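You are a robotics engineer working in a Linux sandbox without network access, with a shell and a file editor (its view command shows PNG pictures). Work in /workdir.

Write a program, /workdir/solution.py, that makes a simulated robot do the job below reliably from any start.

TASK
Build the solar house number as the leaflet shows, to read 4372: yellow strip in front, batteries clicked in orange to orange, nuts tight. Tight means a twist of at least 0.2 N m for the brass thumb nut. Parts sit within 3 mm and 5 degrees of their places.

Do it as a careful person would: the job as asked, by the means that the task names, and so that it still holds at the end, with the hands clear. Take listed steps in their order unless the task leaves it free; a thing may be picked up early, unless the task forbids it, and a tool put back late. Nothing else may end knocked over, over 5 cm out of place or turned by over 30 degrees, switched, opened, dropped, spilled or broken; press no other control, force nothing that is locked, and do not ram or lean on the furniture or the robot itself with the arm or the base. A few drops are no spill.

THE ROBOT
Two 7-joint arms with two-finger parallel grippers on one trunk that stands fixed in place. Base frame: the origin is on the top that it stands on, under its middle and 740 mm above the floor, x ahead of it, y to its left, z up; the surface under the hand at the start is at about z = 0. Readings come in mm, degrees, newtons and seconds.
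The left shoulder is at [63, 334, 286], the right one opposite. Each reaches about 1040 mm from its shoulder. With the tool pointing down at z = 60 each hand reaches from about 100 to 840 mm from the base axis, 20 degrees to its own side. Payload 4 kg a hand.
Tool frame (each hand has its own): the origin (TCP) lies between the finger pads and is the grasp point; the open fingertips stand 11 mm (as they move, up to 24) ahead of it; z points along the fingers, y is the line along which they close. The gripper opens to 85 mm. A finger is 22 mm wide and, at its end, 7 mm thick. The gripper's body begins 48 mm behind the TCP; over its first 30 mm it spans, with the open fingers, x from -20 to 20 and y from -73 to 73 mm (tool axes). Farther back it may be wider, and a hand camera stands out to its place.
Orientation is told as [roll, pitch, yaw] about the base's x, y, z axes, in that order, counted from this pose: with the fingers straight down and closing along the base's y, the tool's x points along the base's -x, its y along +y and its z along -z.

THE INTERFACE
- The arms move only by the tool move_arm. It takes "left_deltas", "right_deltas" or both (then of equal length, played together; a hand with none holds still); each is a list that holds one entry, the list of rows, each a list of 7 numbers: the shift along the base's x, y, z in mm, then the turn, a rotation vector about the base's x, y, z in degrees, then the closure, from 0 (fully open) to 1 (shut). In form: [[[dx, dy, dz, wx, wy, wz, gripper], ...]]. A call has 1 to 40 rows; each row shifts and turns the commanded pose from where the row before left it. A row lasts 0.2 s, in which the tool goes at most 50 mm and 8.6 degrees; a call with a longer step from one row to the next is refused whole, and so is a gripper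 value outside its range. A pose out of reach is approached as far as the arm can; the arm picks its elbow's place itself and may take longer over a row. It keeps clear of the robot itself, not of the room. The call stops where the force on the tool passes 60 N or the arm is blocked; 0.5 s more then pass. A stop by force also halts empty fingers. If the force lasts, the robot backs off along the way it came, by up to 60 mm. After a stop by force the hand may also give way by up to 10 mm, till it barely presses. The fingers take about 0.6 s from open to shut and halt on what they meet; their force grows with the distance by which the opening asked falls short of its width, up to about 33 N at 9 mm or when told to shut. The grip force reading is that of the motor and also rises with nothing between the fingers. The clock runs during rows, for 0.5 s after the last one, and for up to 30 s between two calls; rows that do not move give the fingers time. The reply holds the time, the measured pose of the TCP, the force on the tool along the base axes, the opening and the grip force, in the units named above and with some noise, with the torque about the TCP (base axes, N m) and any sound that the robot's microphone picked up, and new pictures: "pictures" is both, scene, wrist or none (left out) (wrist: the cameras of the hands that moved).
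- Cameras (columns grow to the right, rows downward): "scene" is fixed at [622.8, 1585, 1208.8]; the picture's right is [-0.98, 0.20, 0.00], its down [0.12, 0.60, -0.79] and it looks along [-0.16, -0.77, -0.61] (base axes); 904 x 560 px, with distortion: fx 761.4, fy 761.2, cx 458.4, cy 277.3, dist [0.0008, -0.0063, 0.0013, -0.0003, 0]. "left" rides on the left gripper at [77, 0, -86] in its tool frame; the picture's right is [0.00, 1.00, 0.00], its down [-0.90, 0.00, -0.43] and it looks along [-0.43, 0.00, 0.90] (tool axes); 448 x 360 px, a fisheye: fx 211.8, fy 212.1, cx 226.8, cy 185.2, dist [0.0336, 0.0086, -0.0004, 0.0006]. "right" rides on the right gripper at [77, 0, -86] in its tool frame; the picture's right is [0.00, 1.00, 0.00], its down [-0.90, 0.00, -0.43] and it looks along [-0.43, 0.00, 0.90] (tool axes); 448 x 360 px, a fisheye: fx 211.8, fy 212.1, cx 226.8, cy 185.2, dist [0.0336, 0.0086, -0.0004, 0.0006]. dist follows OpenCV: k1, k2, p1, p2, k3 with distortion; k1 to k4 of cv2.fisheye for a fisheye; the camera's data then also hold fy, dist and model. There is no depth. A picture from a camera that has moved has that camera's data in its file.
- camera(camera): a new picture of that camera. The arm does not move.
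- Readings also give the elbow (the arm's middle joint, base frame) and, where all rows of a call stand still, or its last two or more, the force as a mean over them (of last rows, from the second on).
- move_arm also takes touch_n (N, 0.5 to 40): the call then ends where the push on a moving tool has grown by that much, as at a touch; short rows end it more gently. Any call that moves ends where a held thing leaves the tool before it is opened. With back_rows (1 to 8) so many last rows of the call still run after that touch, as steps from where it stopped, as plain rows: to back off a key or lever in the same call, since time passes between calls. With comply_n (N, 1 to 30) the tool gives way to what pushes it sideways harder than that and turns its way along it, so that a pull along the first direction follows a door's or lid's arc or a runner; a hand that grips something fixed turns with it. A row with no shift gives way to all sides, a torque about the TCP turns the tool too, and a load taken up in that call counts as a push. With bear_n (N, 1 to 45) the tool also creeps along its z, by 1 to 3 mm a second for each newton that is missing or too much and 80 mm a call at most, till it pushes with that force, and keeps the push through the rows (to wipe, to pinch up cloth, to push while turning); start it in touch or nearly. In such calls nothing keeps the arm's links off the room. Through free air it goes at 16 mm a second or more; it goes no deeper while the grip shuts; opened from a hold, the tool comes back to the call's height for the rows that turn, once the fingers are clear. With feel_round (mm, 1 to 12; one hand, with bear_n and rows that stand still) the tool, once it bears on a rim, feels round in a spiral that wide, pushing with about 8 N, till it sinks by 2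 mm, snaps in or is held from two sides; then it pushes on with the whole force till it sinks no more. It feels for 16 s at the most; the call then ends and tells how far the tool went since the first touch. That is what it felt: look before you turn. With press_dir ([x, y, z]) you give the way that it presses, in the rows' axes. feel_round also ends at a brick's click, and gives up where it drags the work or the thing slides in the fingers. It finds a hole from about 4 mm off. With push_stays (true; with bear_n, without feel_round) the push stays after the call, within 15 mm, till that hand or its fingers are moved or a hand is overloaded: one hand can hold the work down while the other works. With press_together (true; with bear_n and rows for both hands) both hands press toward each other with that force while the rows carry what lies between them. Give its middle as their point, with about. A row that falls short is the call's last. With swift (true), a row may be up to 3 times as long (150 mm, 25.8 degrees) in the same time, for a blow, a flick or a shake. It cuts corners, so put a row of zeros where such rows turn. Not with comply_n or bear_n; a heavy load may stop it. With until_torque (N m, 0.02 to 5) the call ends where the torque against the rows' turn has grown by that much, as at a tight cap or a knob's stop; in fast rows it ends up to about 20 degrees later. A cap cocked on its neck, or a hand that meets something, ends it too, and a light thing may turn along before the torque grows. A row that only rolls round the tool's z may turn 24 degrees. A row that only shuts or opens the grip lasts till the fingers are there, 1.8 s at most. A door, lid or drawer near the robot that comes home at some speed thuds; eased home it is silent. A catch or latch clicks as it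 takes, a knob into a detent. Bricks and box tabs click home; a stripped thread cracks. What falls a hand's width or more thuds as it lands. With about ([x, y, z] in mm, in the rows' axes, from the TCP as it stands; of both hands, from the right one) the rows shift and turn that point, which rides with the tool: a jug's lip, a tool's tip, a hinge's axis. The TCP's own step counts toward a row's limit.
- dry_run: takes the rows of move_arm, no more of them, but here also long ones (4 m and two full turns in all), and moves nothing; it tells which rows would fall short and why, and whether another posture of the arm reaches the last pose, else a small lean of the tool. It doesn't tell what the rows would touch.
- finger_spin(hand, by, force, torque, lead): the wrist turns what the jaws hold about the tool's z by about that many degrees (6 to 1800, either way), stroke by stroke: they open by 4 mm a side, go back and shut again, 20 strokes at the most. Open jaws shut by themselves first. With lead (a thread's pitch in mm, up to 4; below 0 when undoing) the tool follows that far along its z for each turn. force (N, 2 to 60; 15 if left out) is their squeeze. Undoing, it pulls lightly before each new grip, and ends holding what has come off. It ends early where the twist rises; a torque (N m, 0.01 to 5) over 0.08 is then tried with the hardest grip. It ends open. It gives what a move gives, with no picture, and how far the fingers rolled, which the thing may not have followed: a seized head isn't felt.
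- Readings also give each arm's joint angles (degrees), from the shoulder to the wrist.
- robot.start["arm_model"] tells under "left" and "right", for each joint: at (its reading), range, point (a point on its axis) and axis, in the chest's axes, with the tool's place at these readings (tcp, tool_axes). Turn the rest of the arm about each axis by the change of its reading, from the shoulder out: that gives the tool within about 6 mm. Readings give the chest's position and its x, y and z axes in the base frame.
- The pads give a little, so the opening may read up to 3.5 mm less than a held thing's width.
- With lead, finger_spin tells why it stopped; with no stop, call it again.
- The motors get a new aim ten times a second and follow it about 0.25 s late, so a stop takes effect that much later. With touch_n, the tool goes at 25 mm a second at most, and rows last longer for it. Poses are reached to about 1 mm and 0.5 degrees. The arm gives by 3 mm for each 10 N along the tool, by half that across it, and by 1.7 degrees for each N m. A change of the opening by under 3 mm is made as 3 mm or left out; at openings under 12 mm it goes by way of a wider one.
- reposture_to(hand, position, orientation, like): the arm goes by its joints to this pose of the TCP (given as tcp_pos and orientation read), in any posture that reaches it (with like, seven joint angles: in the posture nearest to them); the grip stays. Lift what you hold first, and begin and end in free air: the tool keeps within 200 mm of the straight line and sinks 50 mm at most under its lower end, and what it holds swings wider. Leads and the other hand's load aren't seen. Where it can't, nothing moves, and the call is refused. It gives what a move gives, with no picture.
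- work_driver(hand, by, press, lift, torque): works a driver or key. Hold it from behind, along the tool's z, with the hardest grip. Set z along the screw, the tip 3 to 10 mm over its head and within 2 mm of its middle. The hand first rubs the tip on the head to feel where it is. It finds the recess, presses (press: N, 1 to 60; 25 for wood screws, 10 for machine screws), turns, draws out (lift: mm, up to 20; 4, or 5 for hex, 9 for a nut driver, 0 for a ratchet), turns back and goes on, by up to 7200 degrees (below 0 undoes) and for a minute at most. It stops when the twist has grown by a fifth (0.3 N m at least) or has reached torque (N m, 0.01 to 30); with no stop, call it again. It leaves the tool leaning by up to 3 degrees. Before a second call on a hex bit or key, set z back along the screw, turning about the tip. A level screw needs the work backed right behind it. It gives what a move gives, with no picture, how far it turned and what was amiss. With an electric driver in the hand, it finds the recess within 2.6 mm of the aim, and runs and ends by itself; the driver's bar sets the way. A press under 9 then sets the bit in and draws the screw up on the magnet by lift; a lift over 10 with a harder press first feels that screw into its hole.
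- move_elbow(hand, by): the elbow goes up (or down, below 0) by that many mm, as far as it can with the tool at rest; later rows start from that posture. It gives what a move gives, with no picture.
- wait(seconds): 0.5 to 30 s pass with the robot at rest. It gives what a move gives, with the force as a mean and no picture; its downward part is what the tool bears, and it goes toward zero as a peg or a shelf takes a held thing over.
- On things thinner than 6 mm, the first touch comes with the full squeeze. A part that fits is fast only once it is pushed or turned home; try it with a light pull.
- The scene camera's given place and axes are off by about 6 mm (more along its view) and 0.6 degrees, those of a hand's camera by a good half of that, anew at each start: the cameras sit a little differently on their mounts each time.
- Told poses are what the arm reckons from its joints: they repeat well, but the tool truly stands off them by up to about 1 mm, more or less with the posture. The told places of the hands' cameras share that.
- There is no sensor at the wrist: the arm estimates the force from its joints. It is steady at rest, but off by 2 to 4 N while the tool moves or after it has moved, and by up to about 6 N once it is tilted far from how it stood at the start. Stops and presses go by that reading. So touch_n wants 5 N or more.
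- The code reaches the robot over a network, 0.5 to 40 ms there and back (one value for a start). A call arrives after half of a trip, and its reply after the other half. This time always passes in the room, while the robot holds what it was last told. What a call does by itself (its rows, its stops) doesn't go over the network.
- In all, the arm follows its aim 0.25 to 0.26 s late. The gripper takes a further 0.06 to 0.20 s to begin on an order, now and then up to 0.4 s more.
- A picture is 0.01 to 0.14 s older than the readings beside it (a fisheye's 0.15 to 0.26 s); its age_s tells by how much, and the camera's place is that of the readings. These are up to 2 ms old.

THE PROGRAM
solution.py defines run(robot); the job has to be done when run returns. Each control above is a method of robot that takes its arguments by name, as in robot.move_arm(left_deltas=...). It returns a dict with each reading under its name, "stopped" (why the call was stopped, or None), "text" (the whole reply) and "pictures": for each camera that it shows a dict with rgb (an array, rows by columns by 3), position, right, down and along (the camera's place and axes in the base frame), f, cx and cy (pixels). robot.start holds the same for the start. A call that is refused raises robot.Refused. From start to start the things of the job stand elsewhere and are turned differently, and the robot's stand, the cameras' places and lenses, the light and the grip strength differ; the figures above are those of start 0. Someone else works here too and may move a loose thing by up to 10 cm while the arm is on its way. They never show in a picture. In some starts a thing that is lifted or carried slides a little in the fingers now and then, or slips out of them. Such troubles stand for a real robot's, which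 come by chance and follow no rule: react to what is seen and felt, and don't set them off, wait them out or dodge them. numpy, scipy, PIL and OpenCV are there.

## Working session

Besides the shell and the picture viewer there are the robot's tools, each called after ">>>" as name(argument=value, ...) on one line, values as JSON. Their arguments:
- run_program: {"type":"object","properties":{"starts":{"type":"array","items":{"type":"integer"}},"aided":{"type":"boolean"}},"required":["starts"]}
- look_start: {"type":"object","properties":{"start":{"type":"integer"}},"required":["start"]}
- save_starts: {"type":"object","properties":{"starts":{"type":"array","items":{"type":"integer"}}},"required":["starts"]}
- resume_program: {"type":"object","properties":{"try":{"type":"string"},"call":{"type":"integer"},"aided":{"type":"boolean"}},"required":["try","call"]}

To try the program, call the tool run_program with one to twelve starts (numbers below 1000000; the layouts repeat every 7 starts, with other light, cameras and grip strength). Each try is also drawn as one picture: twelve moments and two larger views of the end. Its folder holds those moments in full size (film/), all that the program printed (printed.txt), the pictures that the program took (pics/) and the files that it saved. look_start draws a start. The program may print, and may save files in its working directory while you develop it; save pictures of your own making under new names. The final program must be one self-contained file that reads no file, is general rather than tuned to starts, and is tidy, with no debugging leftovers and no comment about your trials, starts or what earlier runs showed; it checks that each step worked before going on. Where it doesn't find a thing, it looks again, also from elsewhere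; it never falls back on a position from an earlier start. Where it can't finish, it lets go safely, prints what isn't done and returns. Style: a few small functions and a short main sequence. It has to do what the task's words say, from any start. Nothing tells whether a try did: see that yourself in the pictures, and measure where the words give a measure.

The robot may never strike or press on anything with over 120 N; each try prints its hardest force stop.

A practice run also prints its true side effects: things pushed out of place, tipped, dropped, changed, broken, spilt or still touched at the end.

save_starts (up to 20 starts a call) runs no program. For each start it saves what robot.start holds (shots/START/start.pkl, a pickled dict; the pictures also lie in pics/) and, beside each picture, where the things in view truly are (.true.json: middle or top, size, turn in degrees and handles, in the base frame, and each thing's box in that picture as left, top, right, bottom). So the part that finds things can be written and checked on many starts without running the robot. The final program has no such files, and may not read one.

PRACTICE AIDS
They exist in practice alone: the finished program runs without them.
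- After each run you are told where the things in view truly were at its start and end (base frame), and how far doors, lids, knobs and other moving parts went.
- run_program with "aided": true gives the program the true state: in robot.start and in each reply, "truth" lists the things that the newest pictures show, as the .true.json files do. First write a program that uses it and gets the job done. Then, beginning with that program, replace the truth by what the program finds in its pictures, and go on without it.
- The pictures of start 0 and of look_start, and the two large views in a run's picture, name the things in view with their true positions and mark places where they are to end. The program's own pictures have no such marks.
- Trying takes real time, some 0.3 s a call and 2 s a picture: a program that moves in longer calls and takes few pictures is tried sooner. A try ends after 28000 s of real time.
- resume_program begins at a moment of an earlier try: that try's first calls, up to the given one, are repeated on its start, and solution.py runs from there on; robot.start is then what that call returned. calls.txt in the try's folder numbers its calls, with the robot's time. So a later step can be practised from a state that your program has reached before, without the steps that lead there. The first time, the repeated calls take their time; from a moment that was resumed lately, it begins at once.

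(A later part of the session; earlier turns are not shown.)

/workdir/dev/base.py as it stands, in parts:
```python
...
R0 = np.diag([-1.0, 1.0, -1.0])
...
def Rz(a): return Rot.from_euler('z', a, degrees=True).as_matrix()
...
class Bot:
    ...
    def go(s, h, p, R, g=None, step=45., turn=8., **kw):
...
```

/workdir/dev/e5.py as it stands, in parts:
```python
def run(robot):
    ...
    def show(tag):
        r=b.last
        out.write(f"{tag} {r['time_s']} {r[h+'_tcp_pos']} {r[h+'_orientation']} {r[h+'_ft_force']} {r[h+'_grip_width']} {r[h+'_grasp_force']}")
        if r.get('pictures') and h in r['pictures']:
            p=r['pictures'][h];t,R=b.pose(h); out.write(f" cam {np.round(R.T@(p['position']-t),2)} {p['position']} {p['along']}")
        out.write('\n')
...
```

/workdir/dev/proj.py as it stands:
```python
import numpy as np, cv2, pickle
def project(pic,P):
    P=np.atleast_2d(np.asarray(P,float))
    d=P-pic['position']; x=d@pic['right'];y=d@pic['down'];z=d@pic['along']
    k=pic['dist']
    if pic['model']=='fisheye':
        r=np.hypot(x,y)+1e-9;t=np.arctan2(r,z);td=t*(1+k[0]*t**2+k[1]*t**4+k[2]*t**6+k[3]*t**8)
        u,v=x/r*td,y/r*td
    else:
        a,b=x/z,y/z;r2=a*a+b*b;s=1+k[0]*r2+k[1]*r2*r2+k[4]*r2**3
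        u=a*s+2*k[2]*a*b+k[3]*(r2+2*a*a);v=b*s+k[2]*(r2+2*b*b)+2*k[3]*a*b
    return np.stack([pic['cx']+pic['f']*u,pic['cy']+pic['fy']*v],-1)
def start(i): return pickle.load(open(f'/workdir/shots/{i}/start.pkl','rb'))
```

```bash
cd /workdir; cat > dev/ortho.py <<'EOF'
import sys; sys.path.insert(0,'/workdir/dev')
from proj import *; from base import *
def ortho(pic,c,yaw,z,xr,yr,s=5,g=0.6,grid=10,plane='xy'):
    xs=np.arange(xr[0],xr[1],1/s);ys=np.arange(yr[1],yr[0],-1/s)
    X,Y=np.meshgrid(xs,ys)
    L=np.c_[X.ravel(),Y.ravel(),X.ravel()*0+z] if plane=='xy' else np.c_[X.ravel(),X.ravel()*0+z,Y.ravel()]
    P=L@Rz(yaw).T+[c[0],c[1],0]
    uv=project(pic,P).reshape(*X.shape,2).astype(np.float32)
    im=cv2.remap(pic['rgb'][:,:,::-1].copy(),uv,None,cv2.INTER_CUBIC)
    im=(255*(im/255.)**g).astype(np.uint8)
    for x in range(int(np.ceil(xr[0]/grid))*grid,xr[1],grid):
        u=int((x-xr[0])*s); cv2.line(im,(u,0),(u,8),(0,0,255)); im[::8,u]=(0,0,255)
        if x%(2*grid)==0: cv2.putText(im,str(x),(u+2,20),0,.4,(0,0,255))
    for y in range(int(np.ceil(yr[0]/grid))*grid+grid,yr[1],grid):
        v=int((yr[1]-y)*s); im[v,::8]=(0,0,255); cv2.putText(im,str(y),(2,v-2),0,.4,(0,0,255))
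    return im
def L(n,r='003_start4'): return pickle.load(open(f'/workdir/runs/{r}/{n}.pkl','rb'))
EOF
python3 - <<'EOF'
import sys; sys.path.insert(0,'dev')
from ortho import *
a=[ortho(L('rail2')['pic'],(122,-38),-102,8,(-180,180),(-40,40),g=.9),
ortho(L('hood1')['pic'],(363,-407),-113,24,(-180,180),(-40,40)),
ortho(L('frame9')['pic'],(258,-32),-83,12,(-180,180),(-50,50))]
cv2.imwrite('v/a.png',np.vstack(a))
EOF
```

```text
(no output)
```

View /workdir/v/a.png

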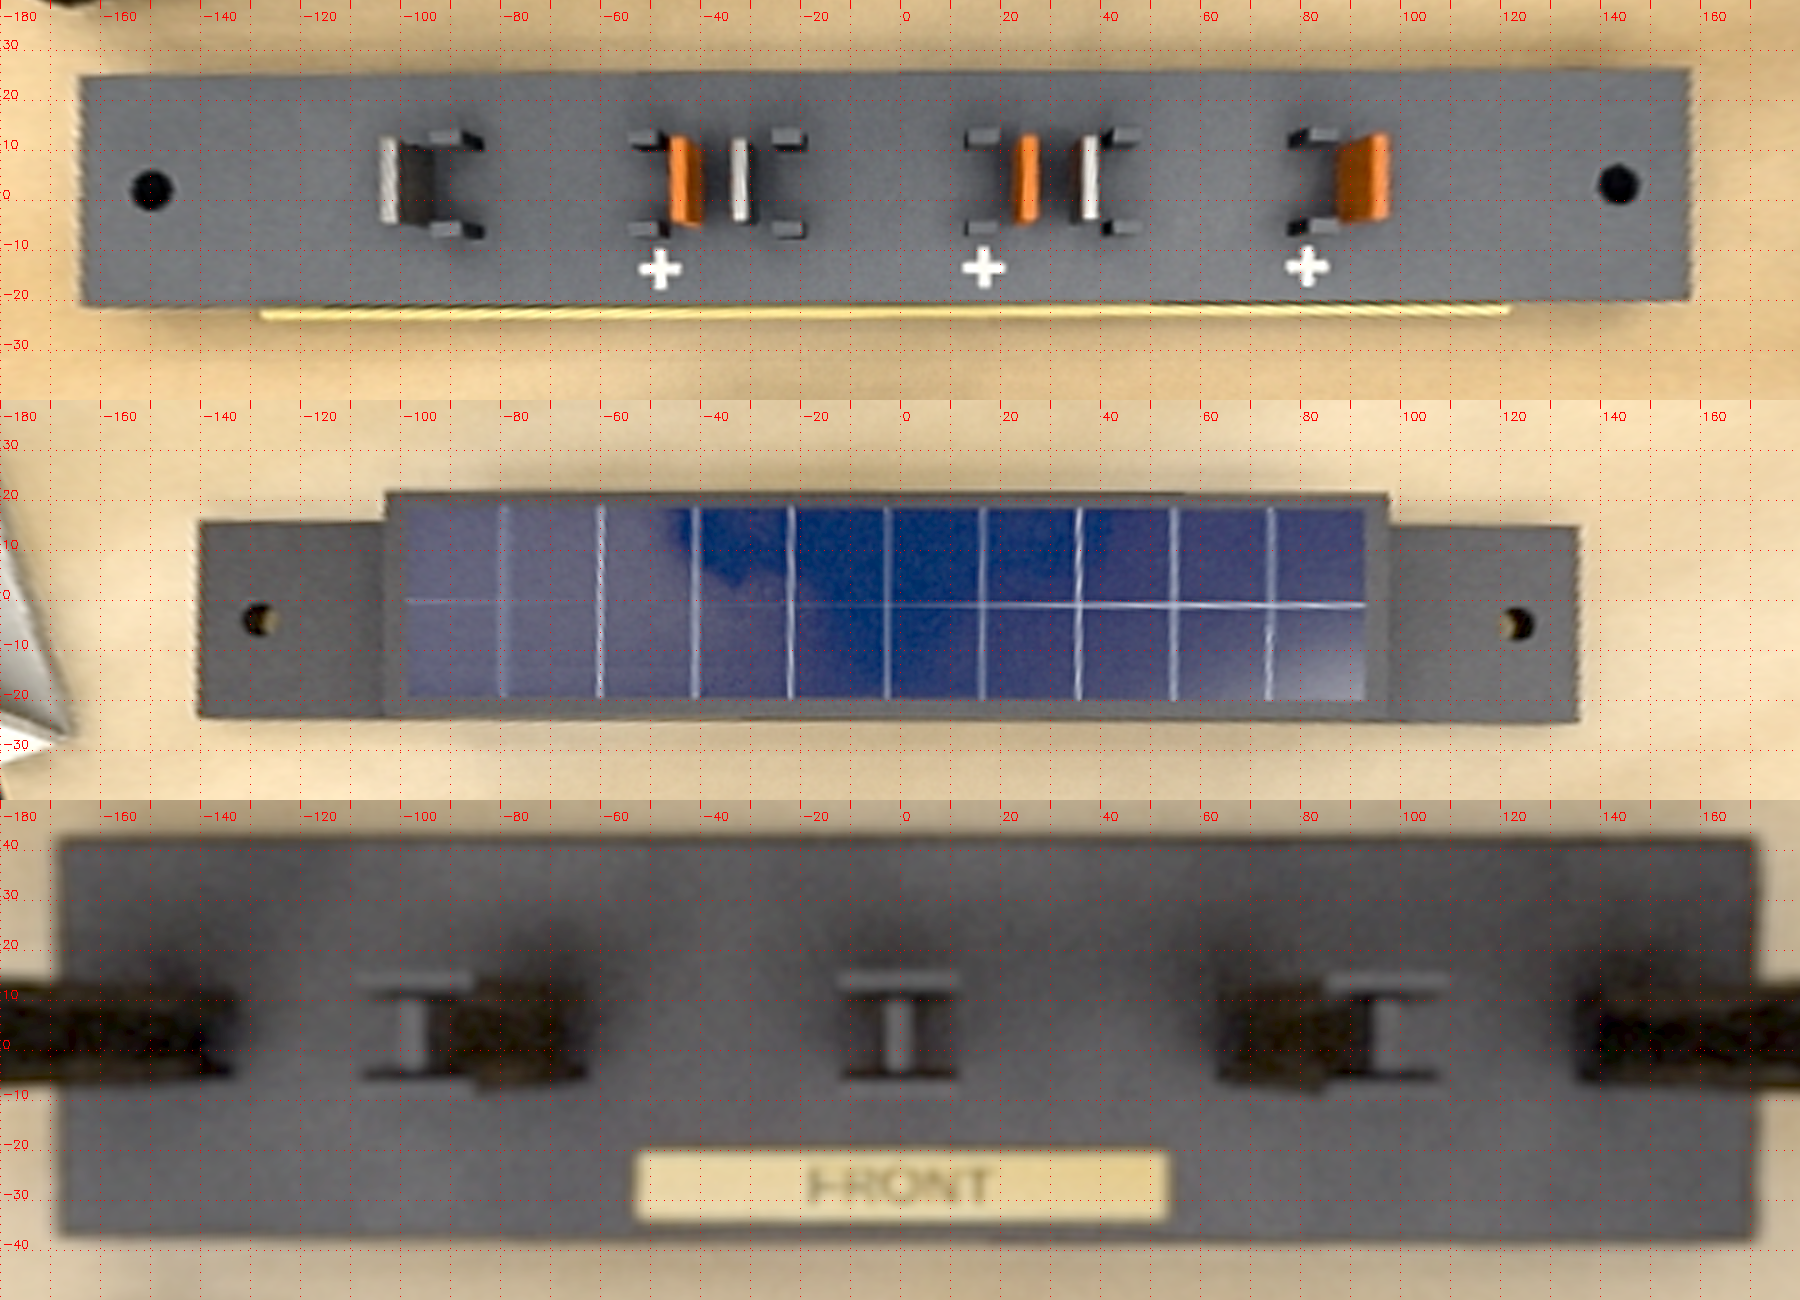

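```bash
mkdir -p /workdir/src; cd /workdir; cat > src/a_geometry.py <<'EOF'
import cv2
import numpy as np
from scipy.ndimage import map_coordinates
from scipy.spatial.transform import Rotation

HANDS = ("left", "right")
X, Y, Z = np.eye(3)


# ---------------------------------------------------------------- poses and solids

def pose(position=(0, 0, 0), rotation=np.eye(3)):
    matrix = np.eye(4)
    matrix[:3, :3], matrix[:3, 3] = rotation, position
    return matrix


def shift(x=0.0, y=0.0, z=0.0):
    return pose((x, y, z))


def turn(x=0.0, y=0.0, z=0.0):
    """The pose that turns by this rotation vector, in degrees."""
    return pose(rotation=Rotation.from_rotvec([x, y, z], degrees=True).as_matrix())


def nudge(step):
    """The pose for six numbers: a shift in mm and a rotation vector in degrees."""
    return shift(*step[:3]) @ turn(*step[3:])


def inverse(matrix):
    return pose(-matrix[:3, :3].T @ matrix[:3, 3], matrix[:3, :3].T)


def place(matrix, points):
    return np.asarray(points, float) @ matrix[:3, :3].T + matrix[:3, 3]


def step_between(start, end):
    """Shift and rotation vector, in the outer frame, that lead from one pose to another."""
    spin = Rotation.from_matrix(end[:3, :3] @ start[:3, :3].T).as_rotvec(degrees=True)
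    return np.r_[end[:3, 3] - start[:3, 3], spin]


def gap(start, end):
    """Distance and angle between two poses."""
    step = step_between(start, end)
    return np.linalg.norm(step[:3]), np.linalg.norm(step[3:])


def unit(vectors):
    return vectors / (np.linalg.norm(vectors, axis=-1, keepdims=True) + 1e-12)


def heading(matrix):
    return np.degrees(np.arctan2(matrix[1, 0], matrix[0, 0]))


def prism(bottom, top, colour):
    """A convex solid between two rings of corners; colour None stands for one whose edges are not used."""
    return np.array(bottom, float), np.array(top, float), colour


def box(xs, ys, zs, colour):
    ring = [(xs[0], ys[0]), (xs[1], ys[0]), (xs[1], ys[1]), (xs[0], ys[1])]
    return prism(*[[(x, y, z) for x, y in ring] for z in zs], colour)


def rod(start, end, radius, colour, end_radius=None, sides=20):
    axis = unit(np.subtract(end, start, dtype=float))
    across = unit(np.cross(axis, Y if abs(axis[1]) < 0.9 else X))
    angles = np.arange(sides)[:, None] * 2 * np.pi / sides
    ring = (np.cos(angles) * across + np.sin(angles) * np.cross(axis, across)) * (1 + 3.3 / sides ** 2)
    return prism(start + radius * ring, end + (end_radius or radius) * ring, colour)


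class Shape:
    """A union of convex solids, with their planes and edges laid out for ray casting."""

    def __init__(self, solids):
        corners, normals, offsets, edges, self.first_plane = [], [], [], [], []
        for index, (bottom, top, _) in enumerate(solids):
            count, corner, plane = len(bottom), len(corners), len(normals)
            middle = (bottom.mean(0) + top.mean(0)) / 2
            faces = [(bottom[i], bottom[(i + 1) % count], top[i]) for i in range(count)]
            for a, b, c in faces + [bottom[:3], top[:3]]:
                normal = unit(np.cross(b - a, c - a))
                normals.append(normal * np.sign(normal @ (a - middle)))
                offsets.append(normals[-1] @ a)
            for i in range(count):
                a, b, side = corner + i, corner + (i + 1) % count, plane + i
                edges += [(a, b, side, plane + count, index),
                          (a + count, b + count, side, plane + count + 1, index),
                          (a, a + count, side, plane + (i - 1) % count, index)]
            corners += [*bottom, *top]
            self.first_plane.append(plane)
        self.corners, self.normals = np.array(corners), np.array(normals)
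        self.offsets, self.edges = np.array(offsets), np.array(edges)
        self.colours = np.array([(np.nan,) * 3 if solid[2] is None else solid[2] for solid in solids], float)
        self.low, self.high = self.corners.min(0), self.corners.max(0)

    def cast(self, origin, rays):
        """Depth (inf for a miss) and solid of each ray's first hit."""
        depth, solid = np.full(len(rays), np.inf), np.zeros(len(rays), int)
        slabs = (np.array([self.low, self.high]) - origin)[:, None] / (rays + 1e-12)
        near = slabs.min(0).max(1) < slabs.max(0).min(1)
        if near.any():
            slope = rays[near] @ self.normals.T + 1e-12
            reach = (self.offsets - self.normals @ origin) / slope
            enter = np.maximum.reduceat(np.where(slope < 0, reach, -np.inf), self.first_plane, axis=1)
            leave = np.minimum.reduceat(np.where(slope > 0, reach, np.inf), self.first_plane, axis=1)
            enter[(enter > leave) | (enter < 0)] = np.inf
            depth[near], solid[near] = enter.min(1), enter.argmin(1)
        return depth, solid

    def outline(self, origin):
        """The edges at which each solid ends against its background, seen from the origin."""
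        facing = self.normals @ origin > self.offsets
        rim = facing[self.edges[:, 2]] != facing[self.edges[:, 3]]
        return self.edges[rim & ~np.isnan(self.colours[self.edges[:, 4], 0])]

    def distance(self, points):
        """A lower bound of each point's distance from the shape."""
        heights = points @ self.normals.T - self.offsets
        return np.maximum.reduceat(heights, self.first_plane, axis=-1).min(-1)
EOF
cat > dev/vis0.py <<'EOF'
import sys; sys.path.insert(0,'/workdir/dev')
exec(open('/workdir/src/a_geometry.py').read())
import pickle
from scipy.optimize import least_squares
np.set_printoptions(precision=2,suppress=True,linewidth=170)
WOOD=np.array([200,168,118.]); BLACK=(42,41,42); GREY=(95,98,102); STEEL=(190,190,190); YELLOW=(215,185,90); ORANGE=(205,105,35); GREEN=(45,125,65)
WHITE=(210,205,198); BRASS=(170,135,40); BLUE=(35,40,85); PALE=(215,205,130)
class V:
    def __init__(s,pic,tool,hand,usetcp=False):
        s.pic=pic; s.hand=hand; s.rgb=pic['rgb'].astype(np.float32)
        s.told=pose(pic['position'],Rotation.from_matrix(np.c_[pic['right'],pic['down'],pic['along']]).as_matrix())
        s.tool=tool
        if usetcp: s.told=pose(place(tool,[76.9,0,-86.2]),s.told[:3,:3])
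        s.cam=s.told; s.f=np.array([pic['f'],pic['fy']]); s.c=np.array([pic['cx'],pic['cy']]); s.k=pic['dist']
        th=np.linspace(0,1.6,400); s.tab=(th*np.polyval([*s.k[::-1],1],th**2),th)
    def pixels(s,P,cam=None):
        p=place(inverse(s.cam if cam is None else cam),P); r=np.hypot(p[...,0],p[...,1])+1e-9; t=np.arctan2(r,p[...,2])
        return s.c+s.f*p[...,:2]*(t*np.polyval([*s.k[::-1],1],t**2)/r)[...,None]
    def rays(s,uv):
        p=(uv-s.c)/s.f; r=np.linalg.norm(p,axis=-1,keepdims=True)+1e-9; t=np.interp(r,*s.tab)
        return np.concatenate([p/r*np.sin(t),np.cos(t)],-1)@s.cam[:3,:3].T
    def sample(s,uv): return np.stack([map_coordinates(s.rgb[...,c],[uv[...,1],uv[...,0]],order=3,mode='nearest') for c in range(3)],-1)
def tipz(w): return 11+np.sqrt(57.15**2-(w/2-4.9)**2)-43.6
def gripper(w,pad=0.):
    t=tipz(w); S=[box((-38-pad,38+pad),(-45,45),(-140,-66+pad),None)]
    for sg in (-1,1):
        def slab(ring,hx): return prism(*[[(x,sg*y,z) for y,z in ring] for x in (-hx,hx)],None)
        S.append(slab([(w/2-pad,t+pad),(w/2+7.5+pad,t+pad),(w/2+13+pad,t-38),(w/2-pad,t-38)],11+pad))
        S.append(slab([(w/2-pad,t-36+pad),(w/2+32+pad,t-42+pad),(72+pad,-90),(5-pad,-80)],19.5+pad))
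    return Shape(S)
def cast(v,uv,scene):
    rays=v.rays(uv); o=v.cam[:3,3]
    depth=np.where(rays[:,2]<-1e-3,-o[2]/np.minimum(rays[:,2],-1e-3),1e5); col=np.tile(WOOD,(len(uv),1)); who=np.full(len(uv),-1)
    for i,(sh,T) in enumerate(scene):
        d,so=sh.cast(place(inverse(T),o),rays@T[:3,:3]); m=d<depth
        depth[m]=d[m]; col[m]=sh.colours[so[m]]; who[m]=i*1000+so[m]
    return depth,col,who
def match(v,scene,idx,reach,spacing=2.5,mincon=35):
    sh,T=scene[idx]; E=sh.outline(place(inverse(T),v.cam[:3,3]))
    C=place(T,sh.corners); uv=v.pixels(C)
    n=np.clip(np.linalg.norm(uv[E[:,0]]-uv[E[:,1]],axis=1)/spacing,1,150).astype(int)
    e=np.repeat(E,n,0); t=np.concatenate([(np.arange(k)+.5)/k for k in n])[:,None]
    P=C[e[:,0]]*(1-t)+C[e[:,1]]*t; u=v.pixels(P)
    tan=unit(v.pixels(P+0.01*unit(C[e[:,1]]-C[e[:,0]]))-u); nor=tan[:,::-1]*[1,-1]
    out=(sh.normals[e[:,2]]+sh.normals[e[:,3]])@T[:3,:3].T
    pl=np.cross(C[e[:,1]]-C[e[:,0]],P-v.cam[:3,3]); pl=unit(pl)*np.sign((pl*out).sum(1))[:,None]
    nor*=np.sign(((v.pixels(P+0.01*pl)-u)*nor).sum(1))[:,None]
    ok=(u>4).all(1)&(u<[443,355]).all(1)&(np.linalg.norm(u-v.c,axis=1)<225)
    e,t,P,u,nor,tan=[a[ok] for a in (e,t,P,u,nor,tan)]
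    if not len(u): return None
    probes=np.array([-1.2,-0.1,0.1,1.5,3.])
    d,col,who=[a.reshape(len(u),len(probes),*a.shape[1:]) for a in cast(v,(u[:,None]+probes[:,None]*nor[:,None]).reshape(-1,2),scene)]
    con=col[:,1]-col[:,2]
    ok=(who[:,1]==idx*1000+e[:,4])&(np.linalg.norm(con,axis=1)>mincon)&(col[:,0]==col[:,1]).all(1)&(col[:,3]==col[:,2]).all(1)&~np.isnan(col[:,4,0])
    e,t,P,u,nor,tan,con=[a[ok] for a in (e,t,P,u,nor,tan,con)]
    if not len(u): return None
    s=np.arange(-reach-1,reach+1.01,.25)
    prof=sum(v.sample(u[:,None]+s[:,None]*nor[:,None]+k*tan[:,None]) for k in (-.8,0,.8))/3
    g=np.einsum('nsc,nc->ns',prof[:,:-6]-prof[:,6:],unit(con)); s=s[3:-3]
    k=np.argmax(g*np.exp(-.5*(s/(reach+1))**2),1); i=np.arange(len(k))
    for _ in range(3):
        k=np.clip(k,1,len(s)-2); k=k+(g[i,k+1]>g[i,k]).astype(int)-(g[i,k-1]>g[i,k])
    inside=(k>0)&(k<len(s)-1); k=np.clip(k,1,len(s)-2)
    a,b,c=g[i,k-1],g[i,k],g[i,k+1]
    off=s[k]+.25*np.clip(.5*(a-c)/np.minimum(a-2*b+c,-1e-6),-1,1)
    ok=inside&(b>0.12*np.linalg.norm(con,axis=1))&(b>8)
    return dict(e=e[ok],t=t[ok],u=(u+off[:,None]*nor)[ok],n=nor[ok],dark=np.sign(con.sum(1))[ok],w=np.minimum(b[ok]/40,1),tried=len(u),off=off[ok])
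def draw(v,scene,ms,S=3):
    im=cv2.resize((255*(v.rgb[:,:,::-1]/255)**.7).astype(np.uint8),None,fx=S,fy=S,interpolation=cv2.INTER_CUBIC)
    for sh,T in scene:
        o=place(inverse(T),v.cam[:3,3]); fa=sh.normals@o>sh.offsets
        E=sh.edges[(fa[sh.edges[:,2]]!=fa[sh.edges[:,3]])]
        C=place(T,sh.corners); t=np.linspace(0,1,12)[:,None]
        for e in E: cv2.polylines(im,[np.int32(np.clip((v.pixels(C[e[0]]*(1-t)+C[e[1]]*t)+.5)*S-.5,-1e4,1e4)*16)],False,(0,255,0),1,cv2.LINE_AA,4)
    for m in ms:
        if m:
            for u in m['u']: cv2.circle(im,tuple(np.int32(((u+.5)*S-.5)*16)),20,(0,0,255),-1,cv2.LINE_AA,4)
    return im
def load(n,hand,r='003_start4',**k):
    d=pickle.load(open(f'/workdir/runs/{r}/{n}.pkl','rb')); return V(d['pic'],pose(*d['tcp']),hand,**k)
def shapefit(views,build,par,free,poses,mounts,freemount=True,reaches=(8,5,3,2,2),fixpose=(),bias0=0.,verbose=True,widths=None):
    """build(par)->list of shapes; poses list of (x,y,yaw)"""
    hands=sorted(mounts); poses=np.array(poses,float)
    x=np.r_[[par[k] for k in free],poses.ravel(),np.concatenate([mounts[h] for h in hands]),bias0]; x0=x.copy()
    def unpack(x):
        p=dict(par,**dict(zip(free,x))); q=x[len(free):len(free)+poses.size].reshape(-1,3); m=x[len(free)+poses.size:-1].reshape(-1,6)
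        return p,[shift(a,b)@turn(z=c) for a,b,c in q],dict(zip(hands,m))
    cache={}
    def shapes(p):
        k=tuple(p.values())
        if k not in cache: cache[k]=build(p)
        return cache[k]
    for reach in reaches:
        p,Ts,m=unpack(x); sh=shapes(p); M=[]
        for v in views:
            v.cam=v.told@nudge(m[v.hand]); v.scene=list(zip(sh,Ts))+[(gripper(85,3),v.tool)]
            v.ms=[match(v,v.scene,i,reach) for i in range(len(sh))]
        def res(x,raw=False):
            p,Ts,m=unpack(x); sh=shapes(p); r=[]
            for v in views:
                cam=v.told@nudge(m[v.hand]); rr=[]
                for s_,T,a in zip(sh,Ts,v.ms):
                    if a:
                        P=s_.corners[a['e'][:,0]]*(1-a['t'])+s_.corners[a['e'][:,1]]*a['t']
                        rr.append((((v.pixels(place(T,P),cam)-a['u'])*a['n']).sum(1)+x[-1]*a['dark'])*a['w'])
                r.append(np.concatenate(rr) if rr else np.zeros(0))
            if raw: return r
            pri=np.r_[(x-x0)[:len(free)]*.1,(x-x0)[len(free):len(free)+poses.size]*.01,(x-x0)[len(free)+poses.size:-1]*(np.tile([.1]*3+[1]*3,len(hands)) if freemount else 100),x[-1]]
            return np.concatenate(r+[pri])
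        s=least_squares(res,x,loss='cauchy',f_scale=max(.4,reach/5),max_nfev=12); x=s.x
    p,Ts,m=unpack(x)
    if verbose:
        sd=np.sqrt(np.diag(np.linalg.pinv(s.jac.T@s.jac)))*.3
        print({k:(round(float(p[k]),2),round(float(sd[i]),2)) for i,k in enumerate(free)}); print('poses',x[len(free):len(free)+poses.size],'mount',m,'bias',round(x[-1],2))
        print('rms',[(len(r),round(float(np.sqrt(np.mean(np.minimum(r**2,1)))),2)) for r in res(x,True) if len(r)])
    return p,Ts,m
EOF
cat > dev/fit1.py <<'EOF'
from vis0 import *
def frame(p):
    S=[box((-165,165),(-40,40),(0,p['plate']),BLACK),box((-p['lx'],p['lx']),(p['ly0'],p['ly1']),(p['plate'],p['plate']+.5),YELLOW)]
    for k in range(-2,3):
        x=k*p['pitch']; S.append(box((x-(p['px'] if k>-2 else p['pe']),x+(p['px'] if k<2 else p['pe'])),(p['py0'],p['py1']),(p['plate'],p['post']),BLACK))
    for s in (-1,1):
        x=s*p['sx'];y=p['sy']
        S+=[rod((x,y,p['plate']),(x,y,p['sh']),p['pr'],BLACK),rod((x,y,p['sh']),(x,y,127),p['sr'],STEEL),rod((x,y,127),(x,y,129),p['sr'],STEEL,2)]
    return Shape(S)
def rail(p):
    S=[box((-165,165),(-p['rw'],p['rw']),(0,p['rt']),GREY),box((-p['yx'],p['yx']),(-p['yw'],-p['rw']),(p['y0'],p['y1']),PALE)]
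    for k in (-1,0,1):
        x=k*p['bp']
        S+=[box((x+p['c0'],x+p['c1']),(-p['cw'],p['cw']),(p['rt'],22),ORANGE),box((x-p['c1'],x-p['c0']),(-p['cw'],p['cw']),(p['rt'],22),None)]
        S+=[box((x+p['mx']-4,x+p['mx']+4),(p['my']-1,p['my']+1),(p['rt'],p['rt']+.2),WHITE),box((x+p['mx']-1,x+p['mx']+1),(p['my']-4,p['my']+4),(p['rt'],p['rt']+.2),WHITE)]
    return Shape(S)
def hood(p):
    return Shape([box((-165,165),(-p['hw'],p['hw']),(0,p['ht']),BLACK),box((-p['hx'],p['hx']),(-p['hw'],p['hw']),(p['ht'],p['hh']),BLACK)])
par=dict(plate=12,lx=50,ly0=-35,ly1=-21,pitch=66,px=8,pe=4,py0=-8,py1=8,post=62,sx=150,sy=0,sh=105,pr=7,sr=3,
 rw=24,rt=8,yx=128,yw=26,y0=1,y1=7,bp=66,c0=25.5,c1=28.5,cw=8,mx=20,my=-16,hw=24,ht=4,hx=108,hh=23)
if __name__=='__main__':
  for usetcp in (False,True):
    views=[load(f'frame{k}','left',usetcp=usetcp) for k in range(11)]+[load(f'rack{k}','left',usetcp=usetcp) for k in (2,4,5)]+[load(n,'right',usetcp=usetcp) for n in 'hood0 hood1 hood2 hood3 hood4 hood5 rail0 rail1 rail2 rail3 rest0 nut0'.split()]
    build=lambda p:[frame(p),rail(p),hood(p)]
    p,Ts,m=shapefit(views,build,par,[],[(258,-32,-83),(122,-38,-102),(363,-407,-113)],{'left':np.zeros(6),'right':np.zeros(6)},reaches=(10,6,3),verbose=False)
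    p,Ts,m=shapefit(views,build,par,list(par),[(T[0,3],T[1,3],heading(T)) for T in Ts],m,reaches=(4,3,2))
    if not usetcp:
        pickle.dump((p,Ts,m),open('fit1.pkl','wb'))
        cv2.imwrite('/workdir/v/a.png',np.vstack([np.hstack([draw(views[i],views[i].scene,views[i].ms,2) for i in r]) for r in ((5,6),(22,17))]))
EOF
cd dev; time python3 fit1.py
```

```text
{'plate': (13.34, 0.06), 'lx': (49.59, 0.07), 'ly0': (-33.53, 0.03), 'ly1': (-22.14, 0.03), 'pitch': (68.06, 0.08), 'px': (8.63, 0.12), 'pe': (-0.29, 0.8), 'py0': (-8.86, 0.08), 'py1': (9.09, 0.06), 'post': (73.91, 0.17), 'sx': (150.03, 0.03), 'sy': (0.23, 0.03), 'sh': (106.29, 0.07), 'pr': (8.05, 0.02), 'sr': (2.56, 0.03), 'rw': (24.52, 0.02), 'rt': (11.06, 0.06), 'yx': (149.14, 7.57), 'yw': (26.25, 0.14), 'y0': (-8.63, 4.23), 'y1': (-13.07, 0.0), 'bp': (65.82, 0.04), 'c0': (27.22, 0.1), 'c1': (28.37, 0.06), 'cw': (7.28, 0.05), 'mx': (20.22, 0.07), 'my': (-16.31, 0.05), 'hw': (24.22, 0.02), 'ht': (6.05, 0.05), 'hx': (106.02, 0.06), 'hh': (23.7, 0.06)}
poses [ 258.49  -31.64  -82.99  124.51  -38.05 -101.65  363.31 -406.76 -113.1 ] mount {'left': array([-1.6 , -1.52,  9.1 ,  0.29,  0.61, -0.02]), 'right': array([-2.91,  2.06, -5.37, -0.02,  0.08, -0.07])} bias 0.59
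rms [(480, 0.32), (602, 0.27), (663, 0.25), (666, 0.25), (548, 0.29), (439, 0.45), (651, 0.39), (497, 0.48), (608, 0.35), (784, 0.37), (678, 0.36), (98, 0.61), (94, 0.65), (113, 0.46), (220, 0.19), (340, 0.17), (208, 0.25), (201, 0.26), (288, 0.25), (185, 0.21), (346, 0.48), (363, 0.59), (710, 0.42), (613, 0.42), (140, 0.62), (61, 0.37)]
{'plate': (12.85, 0.06), 'lx': (49.76, 0.08), 'ly0': (-33.74, 0.03), 'ly1': (-22.11, 0.03), 'pitch': (68.44, 0.09), 'px': (8.78, 0.15), 'pe': (3.01, 0.26), 'py0': (-8.69, 0.08), 'py1': (8.93, 0.07), 'post': (73.74, 0.17), 'sx': (150.11, 0.03), 'sy': (0.1, 0.04), 'sh': (106.26, 0.07), 'pr': (7.95, 0.02), 'sr': (2.68, 0.02), 'rw': (24.6, 0.02), 'rt': (10.27, 0.07), 'yx': (129.53, 0.6), 'yw': (25.92, 0.03), 'y0': (1.0, 3.0), 'y1': (7.37, 0.85), 'bp': (66.24, 0.04), 'c0': (27.66, 0.1), 'c1': (28.92, 0.09), 'cw': (7.37, 0.05), 'mx': (20.85, 0.08), 'my': (-16.37, 0.04), 'hw': (24.04, 0.02), 'ht': (6.12, 0.06), 'hx': (106.29, 0.07), 'hh': (23.73, 0.06)}
poses [ 258.97  -31.6   -83.    124.93  -37.85 -101.59  363.43 -407.76 -113.02] mount {'left': array([-1.51, -1.21,  8.92,  0.21,  0.62, -0.03]), 'right': array([-3.23,  2.83, -4.33, -0.08,  0.07, -0.14])} bias 0.48
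rms [(468, 0.27), (607, 0.28), (660, 0.32), (660, 0.28), (546, 0.36), (447, 0.49), (661, 0.39), (493, 0.55), (608, 0.36), (781, 0.33), (671, 0.43), (98, 0.62), (92, 0.63), (108, 0.45), (217, 0.2), (342, 0.28), (208, 0.25), (200, 0.19), (284, 0.2), (182, 0.36), (322, 0.49), (325, 0.57), (714, 0.46), (600, 0.43), (143, 0.66), (61, 0.32)]
real	1m21.215s
user	1m53.800s
sys	0m0.851s
```

View /workdir/v/a.png

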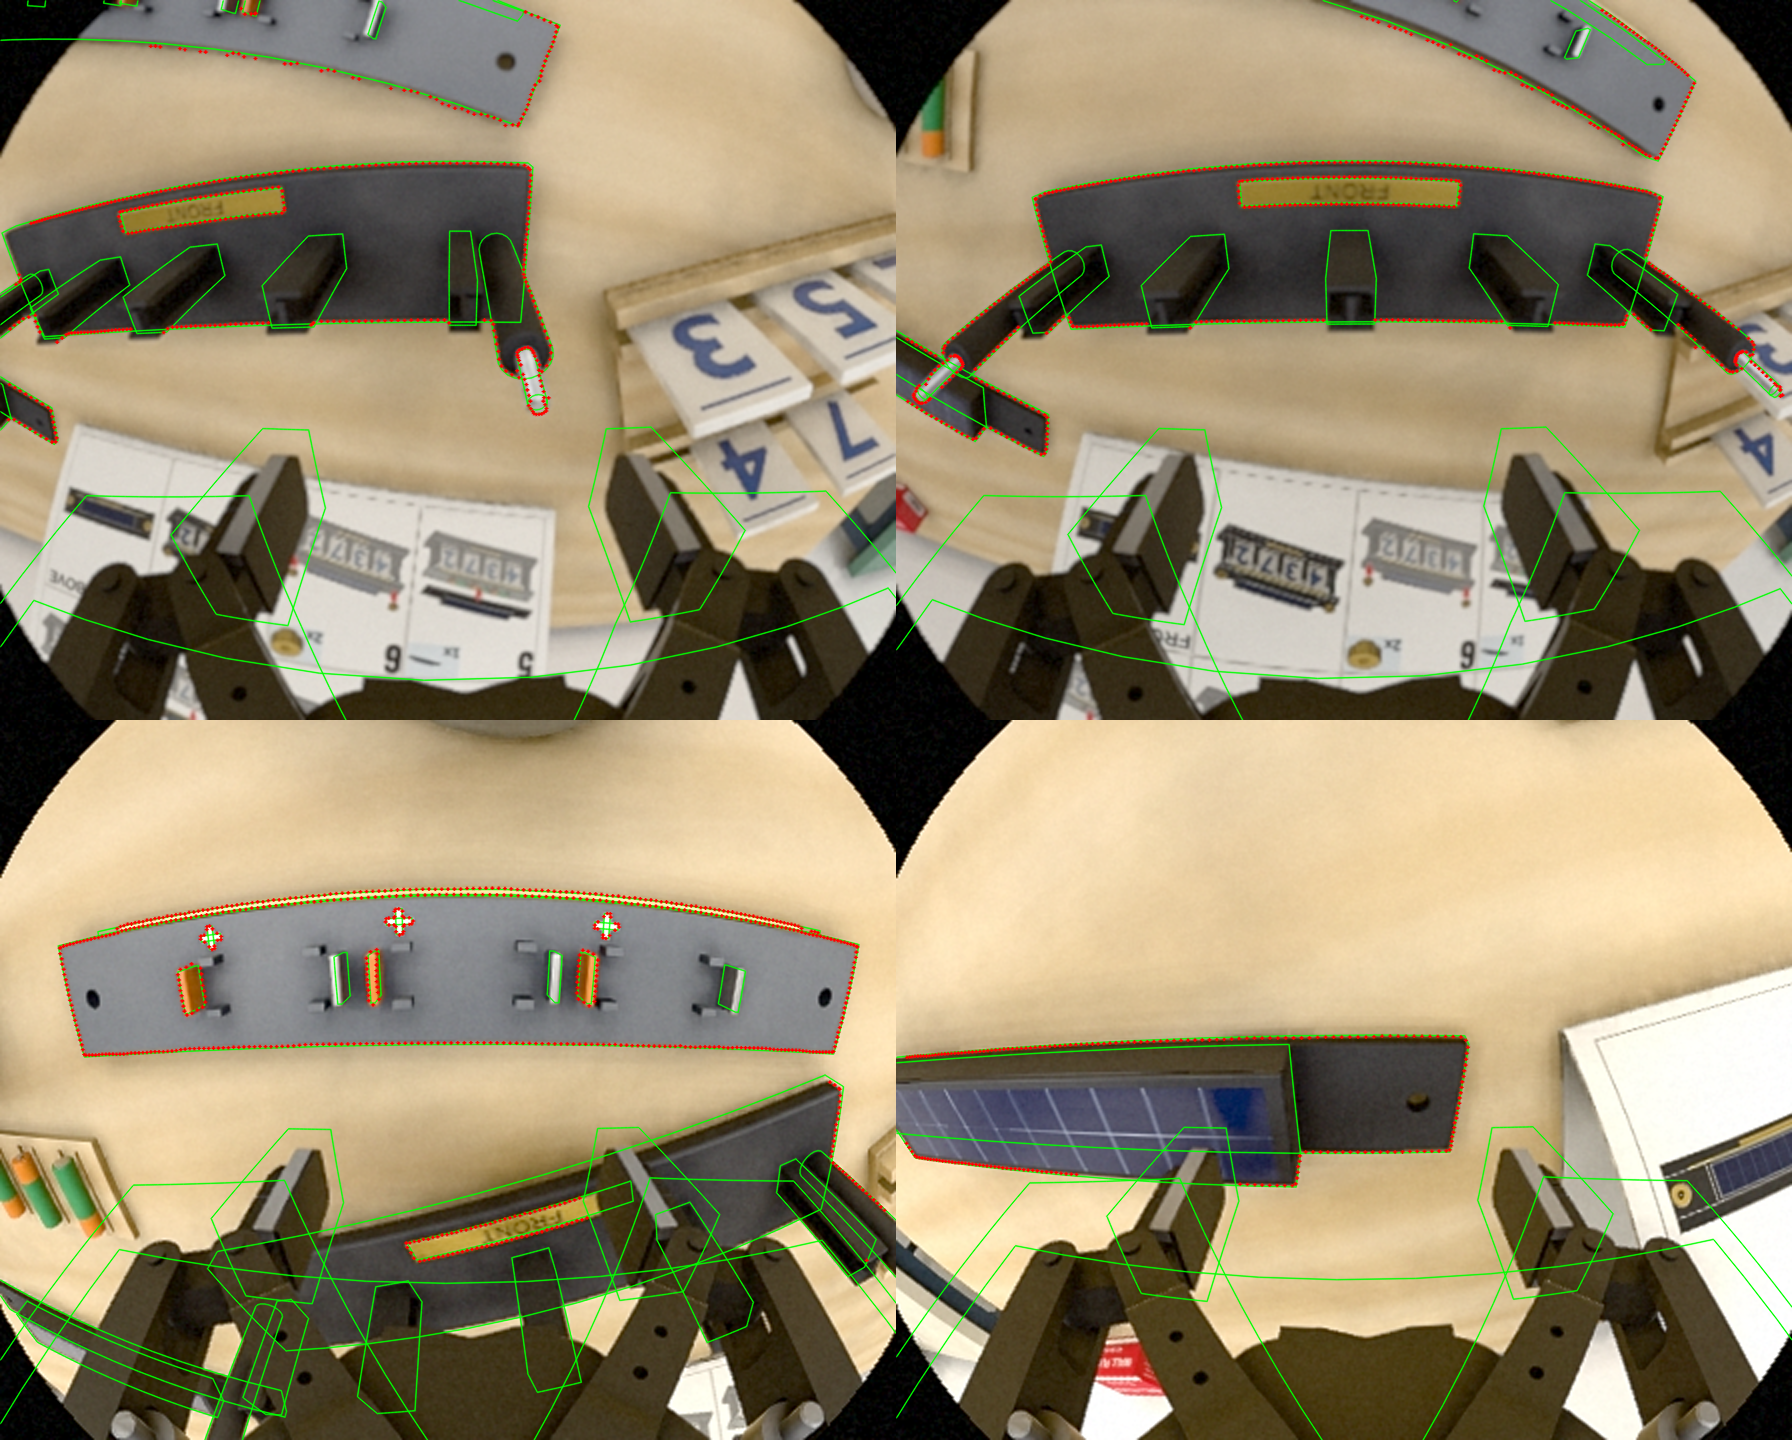

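```bash
cd /workdir; python3 - <<'EOF'
import sys,json; sys.path.insert(0,'dev')
from proj import *; from base import *
ims=[]
for L in range(7):
    xs=np.arange(1100,-500,-4.);ys=np.arange(1300,-1000,-4.)
    Yg,Xg=np.meshgrid(ys,xs); P=np.c_[Xg.ravel(),Yg.ravel(),0*Xg.ravel()]
    st=[]
    for i in range(L,20,7):
        pic=start(i)['pictures']['scene']
        uv=project(pic,P); uv[((P-pic['position'])@pic['along']<300)]=-10
        st.append(cv2.remap(pic['rgb'][:,:,::-1].copy(),uv.reshape(*Xg.shape,2).astype(np.float32),None,cv2.INTER_LINEAR).astype(int))
    st=np.array(st); k=np.argmax(st[...,2]-st[...,0]+(st.sum(-1)>0)*50,0); im=np.take_along_axis(st,k[None,...,None],0)[0].astype(np.uint8).copy()
    px=lambda p:(int((1300-p[1])/4),int((1100-p[0])/4))
    for p in ((0,0),(60,330),(60,-330)): cv2.circle(im,px(p),12,(255,0,0),2)
    for p in ((60,330),(60,-330)):
        for r in (243,720): cv2.circle(im,px(p),r//4,(255,128,0),1)
    for t in json.load(open(f'shots/{L}/pics/000_scene.true.json'))['things']:
        c=np.array([[-1,-1,0],[1,-1,0],[1,1,0],[-1,1,0]])*t['size']/2@Rz(t['yaw']).T+t['centre']
        cv2.polylines(im,[np.int32([px(p) for p in c])],True,(0,0,255),1)
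    cv2.putText(im,str(L),(5,20),0,.7,(0,255,255),2)
    ims.append(im)
ims+= [ims[0]*0]*2
cv2.imwrite('v/a.png',np.vstack([np.hstack(ims[k:k+3]) for k in (0,3,6)]))
EOF
```

```text
(no output)
```

View /workdir/v/a.png

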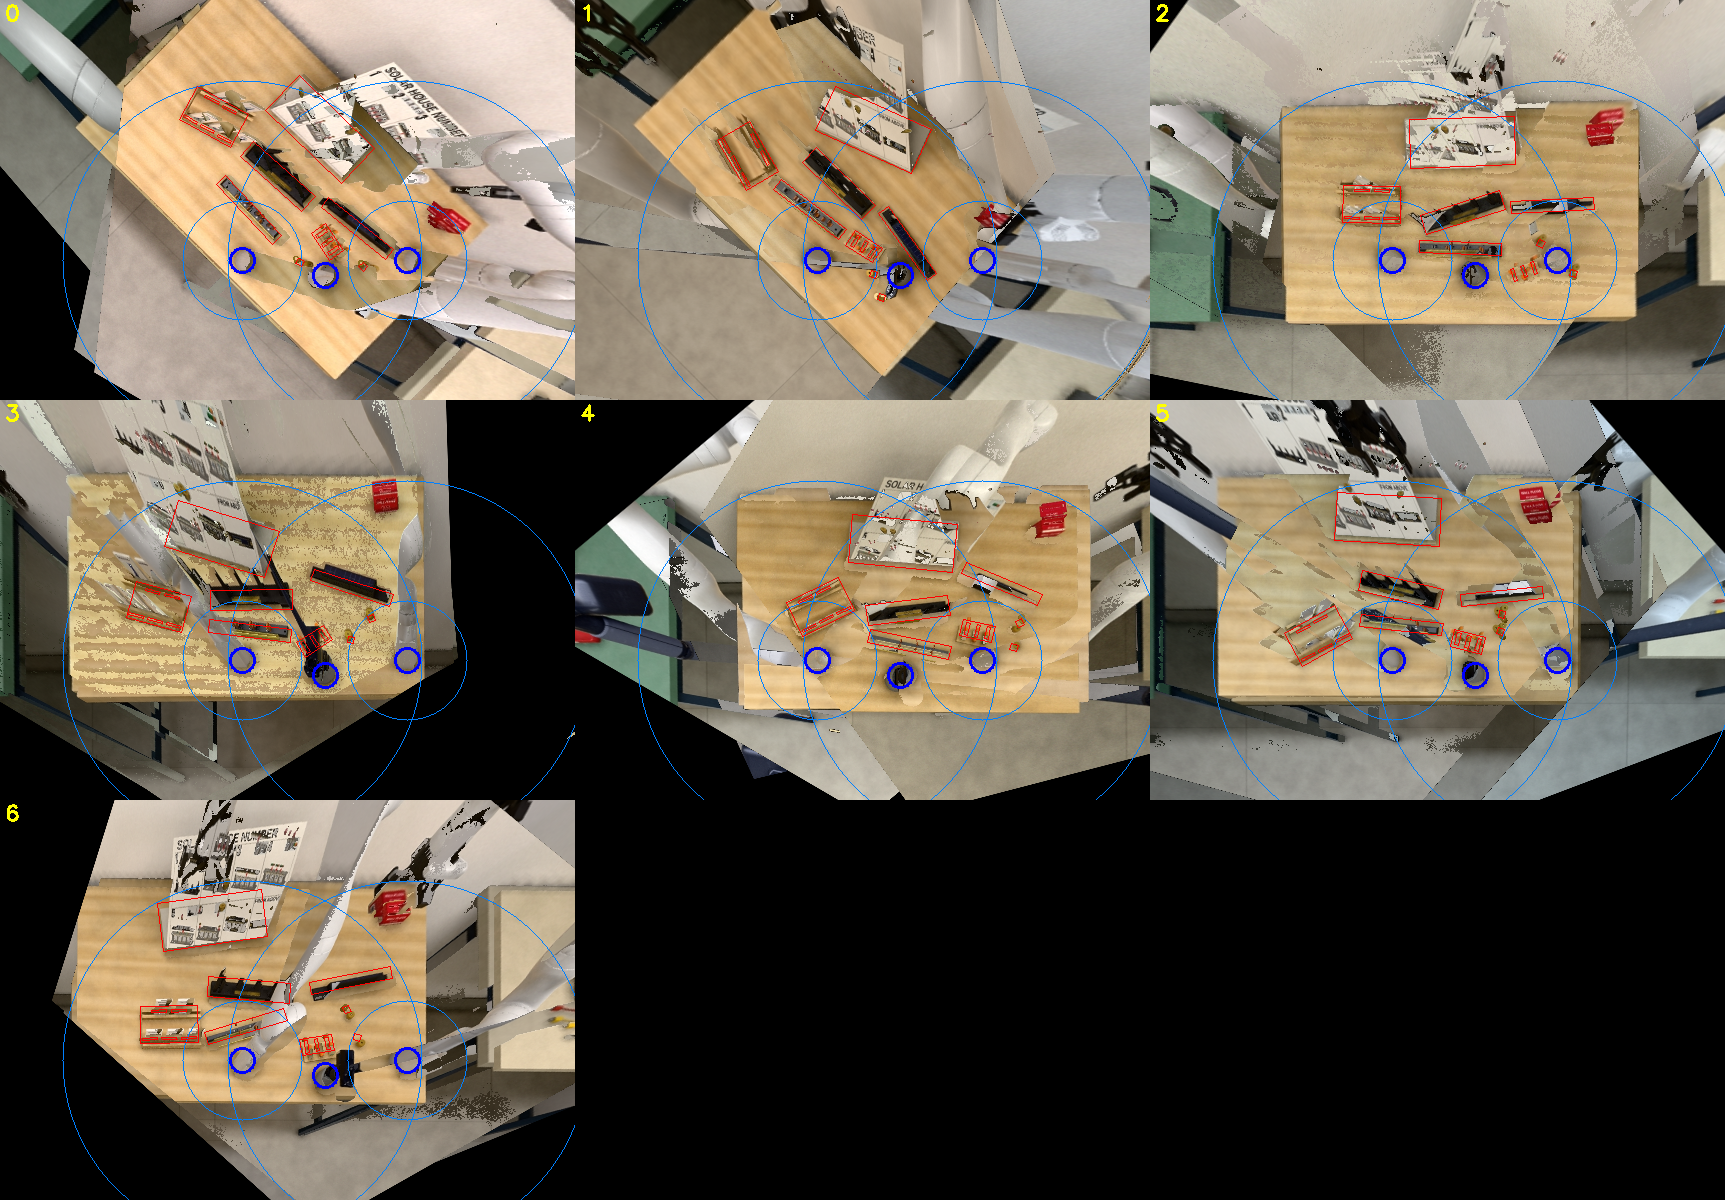

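```bash
cd /workdir; cat > dev/e6.py <<'EOF'
import re
def run(robot):
    b = Bot(robot); out=open('log.txt','w')
    b.go('right',[380,-330,420],R0)
    b.last=robot.reposture_to(hand='right',position=[60,-650,400],orientation=[0,0,90],like=[-90,0,0,90,0,90,0])
    out.write(str(b.last['right_joint angles'])+'\n')
    def probe(tag,pre,yaw,to,lean=np.eye(3)):
        p0,Ra=b.pose('left'); R=lean@Rz(yaw)@R0
        w=Rot.from_matrix(R@Ra.T).as_rotvec(degrees=True); g=b.grip['left']
        pre=np.array(pre,float);to=np.array(to,float)
        rows=[[*(pre-p0)[:2],0,*w,g],[0,0,pre[2]-p0[2],0,0,0,g],[*(to-pre),0,0,0,g]]
        t=robot.dry_run(left_deltas=[[[float(x) for x in r] for r in rows]])['text']
        m=re.search(r'row (\d): (.*?); short by ([\d.]+) mm and ([\d.]+)',t)
        out.write(f"{tag} g={g} z={to[2]} yaw={yaw} "+(f"row{m[1]} {m[2][:30]} {m[3]} {m[4]}" if m else t)+'\n')
    for g in (0,0.7):
        b.go('left',[330,100,300],Rz(-120)@R0,g)
        for yaw in (-90,-180,-270+10,-135):
            if yaw==-260: b.go('left',[330,100,300],Rz(-180)@R0,g)
            for z in (25,100,200):
                probe('base from +y',[60,-150,z],yaw,[60,-330,z])
            for z in (25,100,200):
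                probe('mast from +x',[230,0,z],yaw,[0,0,z])
            for z in (25,100):
                probe('mast from -y',[30,-170,z],yaw,[30,0,z])
    b.go('left',[250,150,300],Rz(-200)@R0)
    b.last=robot.reposture_to(hand='left',position=[-60,150,150],orientation=[0,0,90],like=[120,-20,0,120,0,70,0])
    out.write(str(b.last['left_joint angles'])+'\n')
    for x in (-150,-90,-60):
        for yaw in (90,0,180):
            probe(f'mast x={x} from +y',[x,130,25],yaw,[x,0,25])
EOF
cat dev/base.py dev/e6.py > solution.py
```

```text
(no output)
```

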